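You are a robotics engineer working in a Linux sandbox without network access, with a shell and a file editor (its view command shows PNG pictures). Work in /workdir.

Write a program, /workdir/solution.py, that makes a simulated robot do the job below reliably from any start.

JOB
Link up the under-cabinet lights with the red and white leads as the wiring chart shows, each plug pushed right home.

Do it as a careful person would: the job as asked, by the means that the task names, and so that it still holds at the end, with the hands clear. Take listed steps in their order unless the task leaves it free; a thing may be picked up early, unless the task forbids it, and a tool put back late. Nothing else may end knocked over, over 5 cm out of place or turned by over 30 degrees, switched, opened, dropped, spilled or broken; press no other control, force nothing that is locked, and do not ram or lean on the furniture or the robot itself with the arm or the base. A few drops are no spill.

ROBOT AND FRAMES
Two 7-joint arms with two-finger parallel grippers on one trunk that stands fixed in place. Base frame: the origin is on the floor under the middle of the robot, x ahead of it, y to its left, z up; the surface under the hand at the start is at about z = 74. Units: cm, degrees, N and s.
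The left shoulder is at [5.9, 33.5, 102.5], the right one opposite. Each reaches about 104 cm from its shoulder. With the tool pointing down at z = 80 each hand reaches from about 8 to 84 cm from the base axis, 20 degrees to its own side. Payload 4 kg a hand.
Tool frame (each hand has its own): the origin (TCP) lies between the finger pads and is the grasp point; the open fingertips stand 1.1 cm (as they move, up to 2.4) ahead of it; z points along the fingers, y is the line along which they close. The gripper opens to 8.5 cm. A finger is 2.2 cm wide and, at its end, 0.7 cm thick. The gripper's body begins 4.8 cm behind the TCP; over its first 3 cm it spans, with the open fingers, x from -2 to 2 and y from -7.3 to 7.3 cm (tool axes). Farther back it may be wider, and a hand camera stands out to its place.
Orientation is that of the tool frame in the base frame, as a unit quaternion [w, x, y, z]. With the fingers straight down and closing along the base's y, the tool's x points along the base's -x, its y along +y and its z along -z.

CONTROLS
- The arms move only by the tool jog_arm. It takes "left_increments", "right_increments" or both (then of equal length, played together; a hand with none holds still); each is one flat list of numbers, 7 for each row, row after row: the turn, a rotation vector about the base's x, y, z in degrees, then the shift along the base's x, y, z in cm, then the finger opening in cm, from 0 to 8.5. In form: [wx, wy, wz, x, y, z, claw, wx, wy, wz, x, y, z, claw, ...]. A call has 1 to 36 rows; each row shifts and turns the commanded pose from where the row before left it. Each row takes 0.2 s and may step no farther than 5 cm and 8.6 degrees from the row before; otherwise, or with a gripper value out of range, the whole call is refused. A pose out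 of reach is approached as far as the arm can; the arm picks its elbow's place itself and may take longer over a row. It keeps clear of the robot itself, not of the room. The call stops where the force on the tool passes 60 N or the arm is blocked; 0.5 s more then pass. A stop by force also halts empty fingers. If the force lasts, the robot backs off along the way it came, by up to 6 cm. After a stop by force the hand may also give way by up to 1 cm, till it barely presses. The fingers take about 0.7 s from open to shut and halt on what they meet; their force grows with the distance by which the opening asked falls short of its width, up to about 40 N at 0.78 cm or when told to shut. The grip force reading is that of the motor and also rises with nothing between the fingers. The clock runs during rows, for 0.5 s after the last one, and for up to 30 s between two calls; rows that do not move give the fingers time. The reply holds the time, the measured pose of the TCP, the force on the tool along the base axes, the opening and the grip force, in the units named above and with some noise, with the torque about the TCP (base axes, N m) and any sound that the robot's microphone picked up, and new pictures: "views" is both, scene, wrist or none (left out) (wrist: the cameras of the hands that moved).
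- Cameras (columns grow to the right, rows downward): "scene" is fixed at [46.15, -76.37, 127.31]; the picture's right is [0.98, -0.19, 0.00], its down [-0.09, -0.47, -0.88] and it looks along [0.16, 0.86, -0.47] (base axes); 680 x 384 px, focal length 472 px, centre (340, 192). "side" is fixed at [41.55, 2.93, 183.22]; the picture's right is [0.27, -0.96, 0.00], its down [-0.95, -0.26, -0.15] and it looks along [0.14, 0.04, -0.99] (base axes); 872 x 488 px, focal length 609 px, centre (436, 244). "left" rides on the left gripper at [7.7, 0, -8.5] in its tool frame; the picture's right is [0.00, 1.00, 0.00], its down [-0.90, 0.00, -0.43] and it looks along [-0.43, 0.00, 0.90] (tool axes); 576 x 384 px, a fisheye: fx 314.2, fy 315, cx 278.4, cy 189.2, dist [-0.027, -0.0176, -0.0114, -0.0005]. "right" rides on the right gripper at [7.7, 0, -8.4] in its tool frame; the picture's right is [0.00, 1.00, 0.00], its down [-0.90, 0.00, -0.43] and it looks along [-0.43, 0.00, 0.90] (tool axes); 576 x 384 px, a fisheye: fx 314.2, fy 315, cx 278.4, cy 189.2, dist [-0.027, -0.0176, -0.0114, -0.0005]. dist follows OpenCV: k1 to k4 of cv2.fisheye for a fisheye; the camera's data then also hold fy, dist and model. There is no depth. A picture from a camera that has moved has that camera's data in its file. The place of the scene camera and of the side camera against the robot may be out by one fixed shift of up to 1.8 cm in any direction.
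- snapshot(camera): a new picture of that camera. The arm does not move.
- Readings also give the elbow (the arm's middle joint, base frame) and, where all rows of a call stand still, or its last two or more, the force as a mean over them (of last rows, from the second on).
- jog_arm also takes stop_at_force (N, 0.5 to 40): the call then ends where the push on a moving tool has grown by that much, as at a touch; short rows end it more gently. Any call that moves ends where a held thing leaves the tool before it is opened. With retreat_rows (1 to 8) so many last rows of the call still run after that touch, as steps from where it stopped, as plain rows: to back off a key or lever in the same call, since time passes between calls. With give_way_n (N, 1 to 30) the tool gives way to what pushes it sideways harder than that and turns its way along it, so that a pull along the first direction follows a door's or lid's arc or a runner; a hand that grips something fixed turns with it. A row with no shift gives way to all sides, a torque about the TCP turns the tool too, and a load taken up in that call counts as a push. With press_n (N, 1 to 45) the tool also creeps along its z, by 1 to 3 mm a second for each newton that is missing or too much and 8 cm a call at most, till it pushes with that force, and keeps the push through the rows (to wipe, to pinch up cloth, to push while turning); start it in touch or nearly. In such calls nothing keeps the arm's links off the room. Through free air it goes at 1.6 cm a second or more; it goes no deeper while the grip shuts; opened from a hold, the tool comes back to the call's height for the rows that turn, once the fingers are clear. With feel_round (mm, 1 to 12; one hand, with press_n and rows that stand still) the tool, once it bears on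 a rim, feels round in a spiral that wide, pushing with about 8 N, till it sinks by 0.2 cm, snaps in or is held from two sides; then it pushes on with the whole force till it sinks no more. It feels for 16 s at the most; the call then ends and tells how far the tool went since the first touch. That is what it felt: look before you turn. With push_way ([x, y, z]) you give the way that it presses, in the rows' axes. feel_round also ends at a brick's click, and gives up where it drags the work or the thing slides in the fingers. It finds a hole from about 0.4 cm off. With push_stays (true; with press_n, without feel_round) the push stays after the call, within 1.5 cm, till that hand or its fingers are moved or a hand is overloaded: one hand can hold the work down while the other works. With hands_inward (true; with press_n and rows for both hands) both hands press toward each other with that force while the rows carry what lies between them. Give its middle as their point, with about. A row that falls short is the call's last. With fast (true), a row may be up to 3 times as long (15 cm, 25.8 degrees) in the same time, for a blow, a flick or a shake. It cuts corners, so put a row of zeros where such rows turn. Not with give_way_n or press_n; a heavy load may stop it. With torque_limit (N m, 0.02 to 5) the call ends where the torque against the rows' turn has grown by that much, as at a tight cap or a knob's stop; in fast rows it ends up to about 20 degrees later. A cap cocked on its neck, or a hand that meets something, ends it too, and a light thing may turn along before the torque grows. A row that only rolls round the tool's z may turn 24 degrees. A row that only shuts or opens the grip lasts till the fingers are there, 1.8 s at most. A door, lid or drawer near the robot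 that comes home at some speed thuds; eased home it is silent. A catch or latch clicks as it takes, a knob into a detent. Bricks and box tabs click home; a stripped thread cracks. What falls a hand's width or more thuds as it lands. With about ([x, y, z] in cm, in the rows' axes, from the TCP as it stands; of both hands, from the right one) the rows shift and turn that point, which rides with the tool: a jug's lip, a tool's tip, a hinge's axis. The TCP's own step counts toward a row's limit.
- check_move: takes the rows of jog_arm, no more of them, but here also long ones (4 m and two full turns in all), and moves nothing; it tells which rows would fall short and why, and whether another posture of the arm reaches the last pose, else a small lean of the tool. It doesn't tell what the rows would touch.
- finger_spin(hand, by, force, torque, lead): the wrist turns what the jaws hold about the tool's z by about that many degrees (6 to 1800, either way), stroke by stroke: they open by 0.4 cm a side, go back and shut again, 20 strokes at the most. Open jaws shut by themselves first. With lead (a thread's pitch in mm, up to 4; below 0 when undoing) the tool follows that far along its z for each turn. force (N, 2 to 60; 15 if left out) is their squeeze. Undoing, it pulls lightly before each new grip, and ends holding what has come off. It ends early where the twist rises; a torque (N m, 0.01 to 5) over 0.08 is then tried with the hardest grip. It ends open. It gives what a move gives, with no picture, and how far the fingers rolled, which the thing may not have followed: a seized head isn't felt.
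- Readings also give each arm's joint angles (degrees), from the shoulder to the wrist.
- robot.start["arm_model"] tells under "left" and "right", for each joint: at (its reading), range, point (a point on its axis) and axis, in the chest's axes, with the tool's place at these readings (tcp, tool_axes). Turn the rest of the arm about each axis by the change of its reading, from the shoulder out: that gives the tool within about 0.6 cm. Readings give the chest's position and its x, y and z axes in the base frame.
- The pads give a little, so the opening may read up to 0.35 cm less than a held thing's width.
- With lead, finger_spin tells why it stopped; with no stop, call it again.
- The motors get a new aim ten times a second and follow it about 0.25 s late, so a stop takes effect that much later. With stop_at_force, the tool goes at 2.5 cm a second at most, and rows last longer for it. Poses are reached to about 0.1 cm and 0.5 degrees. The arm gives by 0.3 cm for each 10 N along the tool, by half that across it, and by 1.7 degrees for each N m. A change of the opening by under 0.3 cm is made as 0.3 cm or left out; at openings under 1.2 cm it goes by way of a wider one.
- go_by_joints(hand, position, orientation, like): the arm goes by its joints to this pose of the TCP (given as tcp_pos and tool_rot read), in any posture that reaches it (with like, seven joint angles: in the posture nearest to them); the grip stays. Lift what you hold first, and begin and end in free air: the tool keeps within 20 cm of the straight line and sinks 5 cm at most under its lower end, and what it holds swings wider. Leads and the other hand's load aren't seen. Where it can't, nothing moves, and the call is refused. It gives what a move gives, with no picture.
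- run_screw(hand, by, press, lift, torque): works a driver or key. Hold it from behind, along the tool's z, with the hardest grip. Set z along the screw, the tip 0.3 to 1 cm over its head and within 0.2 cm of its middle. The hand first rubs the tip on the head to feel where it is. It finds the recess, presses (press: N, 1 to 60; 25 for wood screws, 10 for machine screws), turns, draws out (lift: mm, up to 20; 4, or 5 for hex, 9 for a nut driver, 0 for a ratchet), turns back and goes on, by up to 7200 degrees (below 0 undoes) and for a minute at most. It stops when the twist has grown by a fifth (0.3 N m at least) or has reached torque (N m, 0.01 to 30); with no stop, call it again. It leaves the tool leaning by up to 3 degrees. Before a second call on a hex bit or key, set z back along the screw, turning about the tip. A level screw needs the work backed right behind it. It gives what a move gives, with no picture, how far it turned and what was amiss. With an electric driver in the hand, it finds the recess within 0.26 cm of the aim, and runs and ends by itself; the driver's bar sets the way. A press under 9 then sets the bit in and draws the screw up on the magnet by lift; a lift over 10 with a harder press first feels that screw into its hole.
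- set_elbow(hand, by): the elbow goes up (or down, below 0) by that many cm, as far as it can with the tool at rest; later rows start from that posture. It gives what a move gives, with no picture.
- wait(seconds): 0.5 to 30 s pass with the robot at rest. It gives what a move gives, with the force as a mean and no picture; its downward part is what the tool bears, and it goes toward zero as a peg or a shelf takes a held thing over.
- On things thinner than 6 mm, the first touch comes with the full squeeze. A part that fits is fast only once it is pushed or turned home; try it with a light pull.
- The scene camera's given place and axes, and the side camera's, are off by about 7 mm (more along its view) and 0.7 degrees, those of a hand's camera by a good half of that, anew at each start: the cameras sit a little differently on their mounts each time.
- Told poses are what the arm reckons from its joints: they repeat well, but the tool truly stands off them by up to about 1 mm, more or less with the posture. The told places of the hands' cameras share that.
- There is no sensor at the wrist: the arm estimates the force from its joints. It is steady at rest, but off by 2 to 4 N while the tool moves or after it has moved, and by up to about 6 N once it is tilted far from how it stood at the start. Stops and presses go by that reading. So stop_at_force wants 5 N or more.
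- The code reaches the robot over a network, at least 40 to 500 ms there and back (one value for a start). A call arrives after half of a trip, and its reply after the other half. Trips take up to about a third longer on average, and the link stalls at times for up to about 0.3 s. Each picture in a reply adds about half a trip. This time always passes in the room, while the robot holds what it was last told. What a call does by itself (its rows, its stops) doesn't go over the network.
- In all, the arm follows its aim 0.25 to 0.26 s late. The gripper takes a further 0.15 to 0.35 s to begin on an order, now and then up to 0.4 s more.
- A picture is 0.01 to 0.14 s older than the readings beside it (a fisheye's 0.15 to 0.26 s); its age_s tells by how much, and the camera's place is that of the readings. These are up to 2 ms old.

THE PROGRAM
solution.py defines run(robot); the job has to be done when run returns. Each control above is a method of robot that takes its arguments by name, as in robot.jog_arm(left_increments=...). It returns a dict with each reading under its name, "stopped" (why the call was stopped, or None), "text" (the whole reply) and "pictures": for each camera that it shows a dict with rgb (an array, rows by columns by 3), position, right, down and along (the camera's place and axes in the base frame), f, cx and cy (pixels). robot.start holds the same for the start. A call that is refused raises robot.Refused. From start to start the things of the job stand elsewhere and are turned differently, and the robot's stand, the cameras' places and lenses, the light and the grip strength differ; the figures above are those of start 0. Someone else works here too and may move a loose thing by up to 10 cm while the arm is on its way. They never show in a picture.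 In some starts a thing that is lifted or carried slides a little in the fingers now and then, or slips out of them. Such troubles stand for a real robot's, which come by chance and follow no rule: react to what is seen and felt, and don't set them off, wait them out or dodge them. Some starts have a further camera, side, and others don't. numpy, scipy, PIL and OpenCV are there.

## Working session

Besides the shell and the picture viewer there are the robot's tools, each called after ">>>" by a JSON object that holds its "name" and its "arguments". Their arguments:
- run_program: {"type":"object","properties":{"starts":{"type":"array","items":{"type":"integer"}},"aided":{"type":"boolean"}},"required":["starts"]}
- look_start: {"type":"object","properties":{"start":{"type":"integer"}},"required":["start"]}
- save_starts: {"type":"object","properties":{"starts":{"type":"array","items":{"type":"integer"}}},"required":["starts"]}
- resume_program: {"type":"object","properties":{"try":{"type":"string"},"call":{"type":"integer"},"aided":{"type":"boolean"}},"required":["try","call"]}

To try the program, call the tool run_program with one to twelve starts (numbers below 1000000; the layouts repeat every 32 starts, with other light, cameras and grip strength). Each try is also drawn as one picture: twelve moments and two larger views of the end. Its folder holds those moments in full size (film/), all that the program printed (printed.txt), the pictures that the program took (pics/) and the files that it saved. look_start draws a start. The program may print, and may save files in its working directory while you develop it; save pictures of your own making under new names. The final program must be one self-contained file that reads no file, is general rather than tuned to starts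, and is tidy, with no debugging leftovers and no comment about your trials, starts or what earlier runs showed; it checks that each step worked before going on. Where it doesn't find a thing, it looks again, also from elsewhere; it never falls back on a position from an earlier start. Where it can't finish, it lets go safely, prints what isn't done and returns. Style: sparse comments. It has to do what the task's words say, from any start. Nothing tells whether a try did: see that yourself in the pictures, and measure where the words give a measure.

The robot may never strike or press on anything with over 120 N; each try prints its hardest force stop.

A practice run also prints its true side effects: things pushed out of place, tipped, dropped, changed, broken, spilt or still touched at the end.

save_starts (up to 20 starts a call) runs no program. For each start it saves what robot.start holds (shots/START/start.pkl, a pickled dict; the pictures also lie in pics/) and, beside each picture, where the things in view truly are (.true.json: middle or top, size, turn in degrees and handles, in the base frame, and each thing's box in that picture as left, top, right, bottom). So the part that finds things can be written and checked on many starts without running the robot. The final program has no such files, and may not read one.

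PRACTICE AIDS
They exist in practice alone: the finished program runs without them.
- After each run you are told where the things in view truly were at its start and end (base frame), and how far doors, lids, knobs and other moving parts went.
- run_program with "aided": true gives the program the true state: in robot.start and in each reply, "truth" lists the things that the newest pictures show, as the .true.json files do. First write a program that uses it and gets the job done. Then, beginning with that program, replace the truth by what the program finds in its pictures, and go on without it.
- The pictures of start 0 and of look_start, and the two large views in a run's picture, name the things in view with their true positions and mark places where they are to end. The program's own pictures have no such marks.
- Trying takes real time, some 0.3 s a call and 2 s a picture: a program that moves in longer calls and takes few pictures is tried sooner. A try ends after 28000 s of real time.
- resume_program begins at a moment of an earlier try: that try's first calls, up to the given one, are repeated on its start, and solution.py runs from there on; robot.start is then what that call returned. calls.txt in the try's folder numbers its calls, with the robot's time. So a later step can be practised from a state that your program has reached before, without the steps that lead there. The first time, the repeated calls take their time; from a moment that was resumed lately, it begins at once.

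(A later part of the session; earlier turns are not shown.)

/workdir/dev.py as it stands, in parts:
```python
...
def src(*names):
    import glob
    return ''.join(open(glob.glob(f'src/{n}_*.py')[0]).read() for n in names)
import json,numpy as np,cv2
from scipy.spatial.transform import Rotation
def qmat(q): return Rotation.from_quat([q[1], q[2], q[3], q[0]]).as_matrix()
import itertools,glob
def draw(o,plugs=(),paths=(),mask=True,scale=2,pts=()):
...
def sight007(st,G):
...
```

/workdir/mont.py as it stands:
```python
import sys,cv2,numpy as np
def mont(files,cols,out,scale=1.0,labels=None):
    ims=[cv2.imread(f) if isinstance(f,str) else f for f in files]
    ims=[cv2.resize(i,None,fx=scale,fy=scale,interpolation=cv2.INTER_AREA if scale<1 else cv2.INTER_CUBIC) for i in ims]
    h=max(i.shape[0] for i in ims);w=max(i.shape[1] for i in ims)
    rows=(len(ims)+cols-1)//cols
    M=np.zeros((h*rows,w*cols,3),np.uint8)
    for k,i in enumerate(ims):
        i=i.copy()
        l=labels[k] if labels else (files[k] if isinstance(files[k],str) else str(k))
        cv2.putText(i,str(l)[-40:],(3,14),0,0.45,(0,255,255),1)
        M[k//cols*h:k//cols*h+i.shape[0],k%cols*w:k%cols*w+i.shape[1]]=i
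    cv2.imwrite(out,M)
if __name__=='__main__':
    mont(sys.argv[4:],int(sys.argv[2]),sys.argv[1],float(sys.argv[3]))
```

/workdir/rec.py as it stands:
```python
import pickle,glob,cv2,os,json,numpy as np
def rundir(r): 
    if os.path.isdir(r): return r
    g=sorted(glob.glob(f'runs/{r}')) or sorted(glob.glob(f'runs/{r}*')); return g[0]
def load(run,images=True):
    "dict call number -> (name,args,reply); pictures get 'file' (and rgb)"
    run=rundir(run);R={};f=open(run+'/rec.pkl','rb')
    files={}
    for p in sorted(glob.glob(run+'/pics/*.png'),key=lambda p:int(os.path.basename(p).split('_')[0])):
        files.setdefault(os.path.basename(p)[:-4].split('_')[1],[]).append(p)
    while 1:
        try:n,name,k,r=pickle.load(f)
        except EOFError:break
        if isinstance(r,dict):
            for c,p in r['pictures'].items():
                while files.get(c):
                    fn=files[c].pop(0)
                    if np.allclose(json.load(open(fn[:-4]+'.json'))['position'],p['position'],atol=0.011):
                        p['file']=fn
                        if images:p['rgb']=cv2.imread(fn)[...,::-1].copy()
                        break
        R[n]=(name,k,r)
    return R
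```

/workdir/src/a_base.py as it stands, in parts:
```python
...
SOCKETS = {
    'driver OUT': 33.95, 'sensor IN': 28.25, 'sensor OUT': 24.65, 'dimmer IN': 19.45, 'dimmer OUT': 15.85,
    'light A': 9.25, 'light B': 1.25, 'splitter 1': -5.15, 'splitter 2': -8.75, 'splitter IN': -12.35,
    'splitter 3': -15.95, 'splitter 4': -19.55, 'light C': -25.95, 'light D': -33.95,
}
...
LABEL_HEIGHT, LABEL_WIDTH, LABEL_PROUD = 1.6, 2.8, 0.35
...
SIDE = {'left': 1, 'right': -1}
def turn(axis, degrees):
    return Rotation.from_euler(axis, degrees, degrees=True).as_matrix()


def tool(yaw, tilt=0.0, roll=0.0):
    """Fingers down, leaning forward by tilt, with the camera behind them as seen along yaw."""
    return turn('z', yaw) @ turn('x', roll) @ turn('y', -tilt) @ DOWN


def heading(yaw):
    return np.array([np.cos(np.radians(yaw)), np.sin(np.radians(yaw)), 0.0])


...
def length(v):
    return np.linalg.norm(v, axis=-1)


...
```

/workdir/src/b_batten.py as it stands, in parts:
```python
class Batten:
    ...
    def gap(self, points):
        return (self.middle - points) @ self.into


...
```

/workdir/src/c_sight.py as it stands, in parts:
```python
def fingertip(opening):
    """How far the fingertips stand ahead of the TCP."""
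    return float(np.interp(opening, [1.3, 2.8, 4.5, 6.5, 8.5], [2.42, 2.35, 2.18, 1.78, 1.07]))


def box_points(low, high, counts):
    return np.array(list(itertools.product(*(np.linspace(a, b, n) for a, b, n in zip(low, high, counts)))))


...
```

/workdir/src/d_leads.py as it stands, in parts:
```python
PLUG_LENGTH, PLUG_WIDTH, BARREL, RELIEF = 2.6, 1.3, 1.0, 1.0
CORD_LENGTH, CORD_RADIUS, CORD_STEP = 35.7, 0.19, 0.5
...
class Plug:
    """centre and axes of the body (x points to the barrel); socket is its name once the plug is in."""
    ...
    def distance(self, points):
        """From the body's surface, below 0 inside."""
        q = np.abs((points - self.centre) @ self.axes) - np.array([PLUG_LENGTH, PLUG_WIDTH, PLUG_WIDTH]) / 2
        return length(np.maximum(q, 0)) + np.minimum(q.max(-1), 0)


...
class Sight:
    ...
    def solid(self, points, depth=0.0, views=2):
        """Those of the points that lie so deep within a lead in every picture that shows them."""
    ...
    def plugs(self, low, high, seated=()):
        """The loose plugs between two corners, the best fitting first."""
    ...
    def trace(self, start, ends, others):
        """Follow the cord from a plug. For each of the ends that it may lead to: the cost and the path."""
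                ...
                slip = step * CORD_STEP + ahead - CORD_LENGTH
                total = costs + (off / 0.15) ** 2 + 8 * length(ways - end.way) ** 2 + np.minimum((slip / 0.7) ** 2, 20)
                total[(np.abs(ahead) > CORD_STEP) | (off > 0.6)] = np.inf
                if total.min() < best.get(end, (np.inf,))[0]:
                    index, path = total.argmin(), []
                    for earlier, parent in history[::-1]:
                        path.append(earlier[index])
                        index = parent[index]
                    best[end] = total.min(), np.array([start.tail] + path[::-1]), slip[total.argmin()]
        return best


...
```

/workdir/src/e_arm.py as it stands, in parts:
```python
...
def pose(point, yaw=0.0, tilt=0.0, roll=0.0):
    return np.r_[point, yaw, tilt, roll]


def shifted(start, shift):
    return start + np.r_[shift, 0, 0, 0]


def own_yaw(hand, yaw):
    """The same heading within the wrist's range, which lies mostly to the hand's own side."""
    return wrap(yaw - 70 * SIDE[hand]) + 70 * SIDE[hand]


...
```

```bash
cd /workdir && cat > src/f_grasp.py <<'E'


VOXEL = 0.15


def within_gripper(points, at, opening, margin=0.0, inner=0.0):
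    """Which points the gripper meets as it comes down to a pose and shuts to an inner half width."""
    x, y, z = ((points - at[:3]) @ tool(*at[3:])).T
    rise = fingertip(opening) - z
    wide = opening / 2 + np.interp(rise, [0.6, 0.7, 3.8, 4.2, 10], [0.7, 1.35, 1.35, 3.1, 5.6])
    deep = np.interp(rise, [3.7, 4.1, 11, 12], [1.1, 2.0, 2.0, 5.0])
    fingers = (rise > -margin) & (np.abs(x) < deep + margin) & (np.abs(y) < wide + margin) & ((np.abs(y) > inner) | (rise > 6))
    return fingers | ((rise > 8) & (x > 0) & (x < 10.5) & (np.abs(y) < 3))


def fixtures(batten, seated, near):
    """Points on the batten, the chart behind it and the plugs that are in, around a place."""
    along = (near - batten.middle) @ batten.along + np.arange(-14, 14, 0.3)
    profile = [(LABEL_PROUD, up) for up in np.arange(-4, -1, 0.5)] + [(0, up) for up in np.arange(-1, 1.4, 0.4)]
    profile += [(-back, 1.3) for back in np.arange(0.5, 8, 0.5)] + [(-9, up) for up in np.arange(0, 26, 1.0)]
    points = [batten.at(back, along[:, None], up) for back, up in profile]
    body = box_points((-3.0, -0.65, -0.65), (1.3, 0.65, 0.65), (12, 4, 3))
    return np.concatenate(points + [plug.centre + body @ plug.axes.T for plug in seated])


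def may_reach(hand, at):
    """A first guess at the arm's reach, to save asking about hopeless poses."""
    aside, yaw = SIDE[hand] * at[1], SIDE[hand] * at[3]
    return aside > np.interp(at[0], [62, 71], [-26, -17]) and np.interp(aside, [10, 25, 40, 52], [-75, -58, -42, -22]) < yaw < 200


class Grip:
    """A way to take something: offset is where it then sits in the tool frame, level when the tool's tilt is lean."""

    def __init__(self, hand, at, opening, cost, point, lean, flip=0):
        self.hand, self.at, self.opening, self.cost, self.lean, self.flip = hand, at, opening, cost, lean, flip
        self.offset = (point - at[:3]) @ tool(*at[3:]) * [1, 0, 1]

    def above(self, height=7.0):
        return shifted(self.at, -height * tool(*self.at[3:])[:, 2])

    def holding(self, point, yaw):
        """The pose that puts what is held at a point, heading along yaw."""
        yaw = own_yaw(self.hand, yaw + self.flip)
        return pose(point - tool(yaw, self.lean) @ self.offset, yaw, self.lean)


def solid_near(sight, centre, radius, depth=0.03):
    table = sight.batten.table
    spans = (np.arange(c - radius, c + radius, VOXEL) for c in centre[:2])
    grid = np.stack(np.meshgrid(*spans, np.arange(table + 0.15, max(table + 7, centre[2] + 3), VOXEL)), -1)
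    return sight.solid(grid.reshape(-1, 3), depth)


def crowding(points, at, opening, inner):
    """The volume that the fingers would meet, and a little for what they would pass closely."""
    close = points[within_gripper(points, at, opening, 0.3, inner)]
    return VOXEL ** 3 * (within_gripper(close, at, opening, 0.0, inner).sum() + 0.1 * len(close))


def plug_grips(plug, sight, seated):
    """Ways to take a loose plug by its sides, with a cost that is over 1 where something lies in the way."""
    table, pitch = sight.batten.table, np.degrees(np.arcsin(plug.way[2]))
    fixed = fixtures(sight.batten, seated, plug.centre)
    others = solid_near(sight, plug.centre, 5.0)
    others = others[(plug.distance(others) > 0.3) & (np.abs((others - plug.centre) @ heading(plug.yaw + 90)) > 0.9)]
    grips = []
    for flip, skew, lean, (clear, over), (back, aside, play) in itertools.product(
            (0, 180), (0, -12, 12, -24, 24), (7, 0, 15, 24), ((0.2, 0.25), (0.42, 0.78)),
            ((0.3, 0, 0.65), (0.3, 0, 0.35), (0.3, 0.25, 0.55), (0.3, -0.25, 0.55), (0.9, 0, 0.35), (0.0, 0, 0.35))):
        tilt = lean + (-pitch if flip else pitch)
        opening = PLUG_WIDTH / np.cos(np.radians(skew)) + 2.2 * np.tan(np.radians(abs(skew))) + 2 * play
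        tip = plug.centre - back * plug.way + aside * heading(plug.yaw + 90)
        tip[2] = max(tip[2] - 0.35, table + clear + 1.1 * abs(np.sin(np.radians(tilt))))
        axes = tool(plug.yaw + flip + skew, tilt)
        at = pose(tip - fingertip(PLUG_WIDTH) * axes[:, 2], plug.yaw + flip + skew, tilt)
        if abs(tilt) > 40 or within_gripper(fixed, at, opening, 0.2).any():
            continue
        cost = 12 * crowding(others[others[:, 2] > table + over], at, opening, 0.0)
        cost += 0.008 * abs(skew) + 0.008 * abs(lean - 7) + 0.1 * (0.65 - play) + 0.15 * abs(back - 0.3) + 0.03 * (clear > 0.3)
        for hand in SIDE:
            at = pose(at[:3], own_yaw(hand, at[3]), tilt)
            if may_reach(hand, at):
                grips.append(Grip(hand, at, opening, cost, plug.centre, lean, flip))
    return sorted(grips, key=lambda grip: grip.cost)


def cord_grips(plug, sight, seated):
    """Ways to pinch a plug's own cord, each with the length of cord between the fingers and the plug's centre."""
    table, grips = sight.batten.table, []
    for index in range(2, min(len(plug.cord) - 14, 44), 2):
        point, way = plug.cord[index], plug.cord[index - 2] - plug.cord[index + 2]
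        if sight.batten.gap(point) > 29 or abs(way[2]) > 0.6 * length(way):
            continue
        others, fixed = solid_near(sight, point, 3.3), fixtures(sight.batten, seated, point)
        own = np.concatenate([np.linspace(a, b, 4) for a, b in zip(plug.cord, plug.cord[1:index + 10])])
        others = others[cKDTree(own * [1, 1, 0.6]).query(others * [1, 1, 0.6])[0] > 0.42]
        for flip, skew, opening in itertools.product((0, 180), (0, -20, 20), (2.0, 1.5)):
            yaw = np.degrees(np.arctan2(way[1], way[0])) + flip + skew
            at = pose([*point[:2], max(point[2] - 0.4, table + 0.05) + fingertip(0)], yaw)
            if within_gripper(fixed, at, opening, 0.2).any():
                continue
            cost = 12 * crowding(others, at, opening, -1.0) + 0.03 * index + 0.01 * abs(skew) + 0.2 * (2.0 - opening)
            for hand in SIDE:
                at = pose(at[:3], own_yaw(hand, yaw))
                if may_reach(hand, at):
                    grips.append((Grip(hand, at, opening, cost, point, 0, flip), index * CORD_STEP + 2.3))
    return sorted(grips, key=lambda pair: pair[0].cost)
E
cat > src/g_plan.py <<'E'


CHART = (('red', 'driver OUT', 'sensor IN'), ('red', 'sensor OUT', 'dimmer IN'), ('red', 'dimmer OUT', 'splitter IN'),
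         ('white', 'splitter 1', 'light A'), ('white', 'splitter 2', 'light B'),
         ('white', 'splitter 3', 'light C'), ('white', 'splitter 4', 'light D'))
COLOUR = {name: colour for colour, *names in CHART for name in names}
OTHER_END = {a: b for _, *names in CHART for a, b in (names, names[::-1])}
UNTRACED = 75.0


def seated_plug(batten, name):
    return Plug(COLOUR[name], batten.at(PLUG_LENGTH / 2, SOCKETS[name]), turn('z', batten.yaw), name)


def likely_cord(a, b):
    """Roughly how a cord lies between two plugs."""
    t = np.linspace(0, 1, 50)[:, None]
    for handle in np.arange(26, 1, -1.5):
        first, second = a.tail - handle * heading(a.yaw), b.tail - handle * heading(b.yaw)
        curve = (1 - t) ** 3 * a.tail + 3 * t * (1 - t) * ((1 - t) * first + t * second) + t ** 3 * b.tail
        if length(np.diff(curve, axis=0)).sum() < CORD_LENGTH:
            break
    return curve


def cover(cord, plug):
    """From 0 to 1: how far a cord lies in the way of taking a plug."""
    return float(np.clip((3.3 - length((cord - plug.centre)[:, :2]).min()) / 1.8, 0, 1))


def matchings(items):
    if not items:
        yield []
    for other in items[1:]:
        for rest in matchings([item for item in items[1:] if item is not other]):
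            yield [(items[0], other)] + rest


def pair_up(ends, sight, others):
    """Set mate, cord and trust of each end from the cords traced now and from what was known before."""
    traces = {end: sight.trace(end, [e for e in ends if e is not end], others) for end in ends}
    costs = {}
    for a, b in itertools.combinations(ends, 2):
        traced = min(traces[a].get(b, (UNTRACED,))[0], traces[b].get(a, (UNTRACED,))[0], UNTRACED)
        side_by_side = abs(length(a.centre - b.centre) - 4.8) < 1.2 and a.way @ b.way > 0.95
        costs[a, b] = traced - (min(a.trust, b.trust, 12) if a.mate is b else 3 * (side_by_side and a.mate is b.mate))
        log('  trace', a.centre[:2], b.centre[:2], traced, costs[a, b]) if traced < UNTRACED or a.mate is b else None
    ranked = sorted(((sum(costs[pair] for pair in pairs), pairs) for pairs in matchings(ends)), key=lambda m: m[0])
    for pair in ranked[0][1]:
        margin = next((cost for cost, pairs in ranked if pair not in pairs), np.inf) - ranked[0][0]
        for a, b in (pair, pair[::-1]):
            a.mate, a.trust = b, margin
            a.cord = traces[a][b][1] if b in traces[a] else traces[b][a][1][::-1] if a in traces[b] else None


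def next_lead(loose, seated, batten):
    """The plug to take next and its socket, such that finished loops cover few of the plugs that are still loose."""
    leads = [(a, a.mate) for i, a in enumerate(loose) if a.mate in loose[i + 1:]]
    homes = {name: seated_plug(batten, name) for name in SOCKETS}
    loops = {link: likely_cord(homes[link[1]], homes[link[2]]) for link in CHART}
    covers = {(link, lead): sum(cover(loops[link], plug) for plug in lead) for link in CHART for lead in leads}

    def effort(plug, name):
        sides = np.array([plug.centre[1], homes[name].centre[1]])
        return (length(plug.centre - homes[name].centre) / 22) ** 2 + 0.6 * (sides.min() < -11 and sides.max() > 11)

    @functools.cache
    def opening(link, lead):
        options = []
        for (first, second), (name, other) in itertools.product((lead, lead[::-1]), (link[1:], link[:0:-1])):
            crossed = (first.centre - second.centre) @ batten.along * (SOCKETS[name] - SOCKETS[other]) < 0
            cost = effort(first, name) + effort(second, other) + 0.2 * effort(first, name) + 0.5 * crossed
            options.append((cost + cover(likely_cord(homes[name], second)[:30], second), first, name))
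        return min(options, key=lambda option: option[0])

    @functools.cache
    def best(links, leads):
        options = [(0.0, None, None)] if not links or not leads else []
        for link, lead in itertools.product(links, leads):
            if link[0] == lead[0].colour:
                cost, plug, name = opening(link, lead)
                rest = tuple(other for other in leads if other is not lead)
                cost += sum(covers[link, other] for other in rest)
                cost += 0.4 * sum(cover(other[0].cord, p) for other in rest if other[0].cord is not None for p in lead)
                options.append((cost + best(tuple(k for k in links if k is not link), rest)[0], plug, name))
        return min(options, key=lambda option: option[0], default=(99.0, None, None))

    return best(tuple(link for link in CHART if not set(link[1:]) & set(seated)), tuple(leads))[1:]
E
sed -i 's/^import itertools/import functools\nimport itertools/; s/^from scipy.spatial.transform import Rotation/from scipy.spatial import cKDTree\nfrom scipy.spatial.transform import Rotation/' src/a_base.py
sed -i 's/best\[end\] = total.min(), np.array(\[start.tail\] + path\[::-1\]), slip\[total.argmin()\]/best[end] = total.min(), np.array([start.tail] + path[::-1])/' src/d_leads.py
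cat >> dev.py <<'E'
def log(*a): print(*[np.round(x, 2).tolist() if isinstance(x, (np.ndarray, float, np.floating)) else x for x in a])
E
cat > t2.py <<'E'
from dev import *
exec(src('a','b','c','d','e','f','g'))
say=log
def log(*a):pass
ims=[]
for st in (0,3,7,10,12,14,20,22,26,31):
    S,b=sight007(st,globals())
    P=S.plugs((42,b.middle[1]-50,b.table+0.65),(72,b.middle[1]+50,b.table+6));P.sort(key=lambda p:-p.centre[1])
    t=time.time()
    for c in ('red','white'): pair_up([p for p in P if p.colour==c],S,P)
    t1=time.time();G=[plug_grips(p,S,[]) for p in P];t2=time.time()
    say(st,[(i,P.index(p.mate),round(float(min(p.trust,99))),p.cord is not None) for i,p in enumerate(P) if P.index(p.mate)>i],t1-t,t2-t1)
    say('   grip',np.array([g[0].cost for g in G]))
    loose=list(P);seated={};seq=[]
    im=np.zeros((420,1000,3),np.uint8);px=lambda x:np.c_[(50-(x[:,1]-b.middle[1]))*10,(75-x[:,0])*10].astype(np.int32)
    while loose:
        t=time.time();p,n=next_lead(loose,seated,b);seq.append((P.index(p),n));loose.remove(p);loose.remove(p.mate);seated[n]=seated[OTHER_END[n]]=1
        cv2.polylines(im,[px(likely_cord(seated_plug(b,n),seated_plug(b,OTHER_END[n])))],False,(0,120,0),2)
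    say('   ',seq)
    for i,p in enumerate(P):
        col=(0,0,255) if p.colour=='red' else (255,255,255)
        if p.cord is not None: cv2.polylines(im,[px(p.cord)],False,col,2)
        q=px(np.array([p.centre-1*p.way,p.centre+p.way]));cv2.line(im,tuple(q[0].tolist()),tuple(q[1].tolist()),col,10);cv2.putText(im,str(i),(int(q[1,0])-8,int(q[1,1])-10),0,0.7,(0,255,255),2)
    ims.append(im)
mont(ims,3,'v/a.png',0.62,[0,3,7,10,12,14,20,22,26,31])
E
python t2.py
```

```text
0 [(0, 1, 80, True), (2, 3, 80, True), (4, 5, 99, True), (6, 7, 99, True), (8, 9, 99, True), (10, 11, 99, True), (12, 13, 99, True)] 7.88 3.56
   grip [0.0, 0.0, 0.0, 0.0, 0.0, 0.03, 0.0, 0.0, 0.0, 0.0, 0.0, 0.0, 0.09, 0.0]
    [(2, 'sensor OUT'), (1, 'sensor IN'), (10, 'splitter 3'), (6, 'light A'), (8, 'light B'), (4, 'dimmer OUT'), (13, 'light D')]
3 [(0, 1, 99, True), (2, 3, 99, True), (4, 5, 99, True), (6, 7, 99, True), (8, 9, 26, True), (10, 11, 26, True), (12, 13, 99, True)] 7.84 3.55
   grip [0.13, 0.0, 0.0, 0.0, 0.0, 0.0, 0.0, 0.0, 0.0, 0.0, 0.0, 0.0, 0.0, 0.0]
    [(3, 'dimmer IN'), (11, 'light C'), (13, 'light D'), (1, 'sensor IN'), (9, 'splitter 2'), (4, 'dimmer OUT'), (7, 'splitter 1')]
7 [(0, 1, 99, True), (2, 3, 99, True), (4, 5, 99, True), (6, 7, 61, True), (8, 9, 61, True), (10, 11, 58, True), (12, 13, 58, True)] 8.01 3.4
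   grip [0.0, 0.0, 0.0, 0.0, 0.0, 0.0, 0.0, 0.0, 0.01, 0.0, 0.0, 0.0, 0.0, 0.0]
    [(2, 'sensor OUT'), (1, 'sensor IN'), (7, 'splitter 1'), (8, 'light B'), (4, 'dimmer OUT'), (11, 'light C'), (12, 'splitter 4')]
10 [(0, 2, 40, True), (1, 3, 40, True), (4, 6, 99, True), (5, 7, 57, True), (8, 9, 61, True), (10, 11, 25, True), (12, 13, 25, False)] 8.04 3.45
   grip [0.0, 0.03, 0.0, 0.03, 0.0, 0.0, 0.03, 0.0, 0.0, 0.0, 0.0, 0.0, 0.03, 0.0]
    [(0, 'driver OUT'), (8, 'light B'), (11, 'light C'), (13, 'light D'), (3, 'dimmer IN'), (7, 'splitter 1'), (4, 'dimmer OUT')]
12 [(0, 1, 72, True), (2, 3, 72, True), (4, 5, 99, True), (6, 7, 62, True), (8, 9, 62, True), (10, 11, 78, True), (12, 13, 78, True)] 7.84 3.59
   grip [0.06, 0.0, 0.01, 0.01, 0.0, 0.0, 0.15, 0.0, 0.0, 0.0, 0.0, 0.0, 0.04, 0.08]
    [(8, 'light A'), (4, 'dimmer OUT'), (3, 'dimmer IN'), (11, 'light C'), (0, 'driver OUT'), (7, 'splitter 2'), (12, 'splitter 4')]
14 [(0, 1, 78, True), (2, 3, 73, True), (4, 5, 73, True), (6, 7, 99, True), (8, 9, 99, True), (10, 11, 71, True), (12, 13, 71, True)] 8.04 3.69
   grip [0.08, 0.06, 0.81, 0.24, 0.0, 0.0, 0.0, 0.0, 0.0, 0.0, 0.0, 0.0, 0.03, 0.0]
    [(3, 'dimmer IN'), (11, 'light C'), (7, 'splitter 1'), (1, 'sensor IN'), (4, 'dimmer OUT'), (8, 'light B'), (13, 'light D')]
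20 [(0, 1, 63, True), (2, 3, 63, True), (4, 5, 99, True), (6, 7, 99, True), (8, 9, 35, True), (10, 11, 35, True), (12, 13, 99, True)] 8.01 3.74
   grip [0.0, 0.0, 0.0, 0.0, 0.0, 0.03, 0.0, 0.0, 1.7, 0.44, 0.0, 0.0, 0.0, 1.59]
    [(3, 'dimmer IN'), (1, 'sensor IN'), (4, 'dimmer OUT'), (11, 'light C'), (7, 'splitter 1'), (8, 'light B'), (12, 'splitter 4')]
22 [(0, 1, 99, True), (2, 3, 77, True), (4, 5, 77, True), (6, 7, 99, True), (8, 9, 9, True), (10, 11, 9, True), (12, 13, 99, True)] 8.01 3.41
   grip [0.0, 0.0, 0.0, 0.0, 0.0, 0.0, 0.0, 0.0, 0.0, 0.0, 0.0, 0.0, 0.0, 0.0]
    [(7, 'splitter 1'), (8, 'light B'), (5, 'splitter IN'), (2, 'sensor OUT'), (1, 'sensor IN'), (10, 'splitter 3'), (12, 'splitter 4')]
26 [(0, 1, 85, True), (2, 3, 85, True), (4, 6, 99, True), (5, 7, 99, True), (8, 9, 99, True), (10, 11, 99, True), (12, 13, 99, True)] 8.09 3.57
   grip [0.0, 0.0, 0.0, 0.0, 0.0, 0.0, 0.01, 0.0, 0.0, 0.0, 0.01, 0.0, 0.0, 0.0]
    [(1, 'sensor IN'), (2, 'sensor OUT'), (9, 'splitter 2'), (4, 'dimmer OUT'), (7, 'splitter 1'), (10, 'splitter 3'), (13, 'light D')]
31 [(0, 1, 99, True), (2, 3, 13, True), (4, 5, 13, True), (6, 7, 99, True), (8, 9, 99, True), (10, 11, 99, True), (12, 13, 99, True)] 8.38 3.45
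   grip [0.06, 0.0, 0.0, 0.0, 0.0, 0.0, 0.0, 0.0, 0.0, 0.0, 0.0, 0.0, 0.0, 0.0]
    [(1, 'sensor IN'), (3, 'dimmer IN'), (7, 'splitter 1'), (8, 'light B'), (4, 'dimmer OUT'), (11, 'light C'), (13, 'light D')]
```

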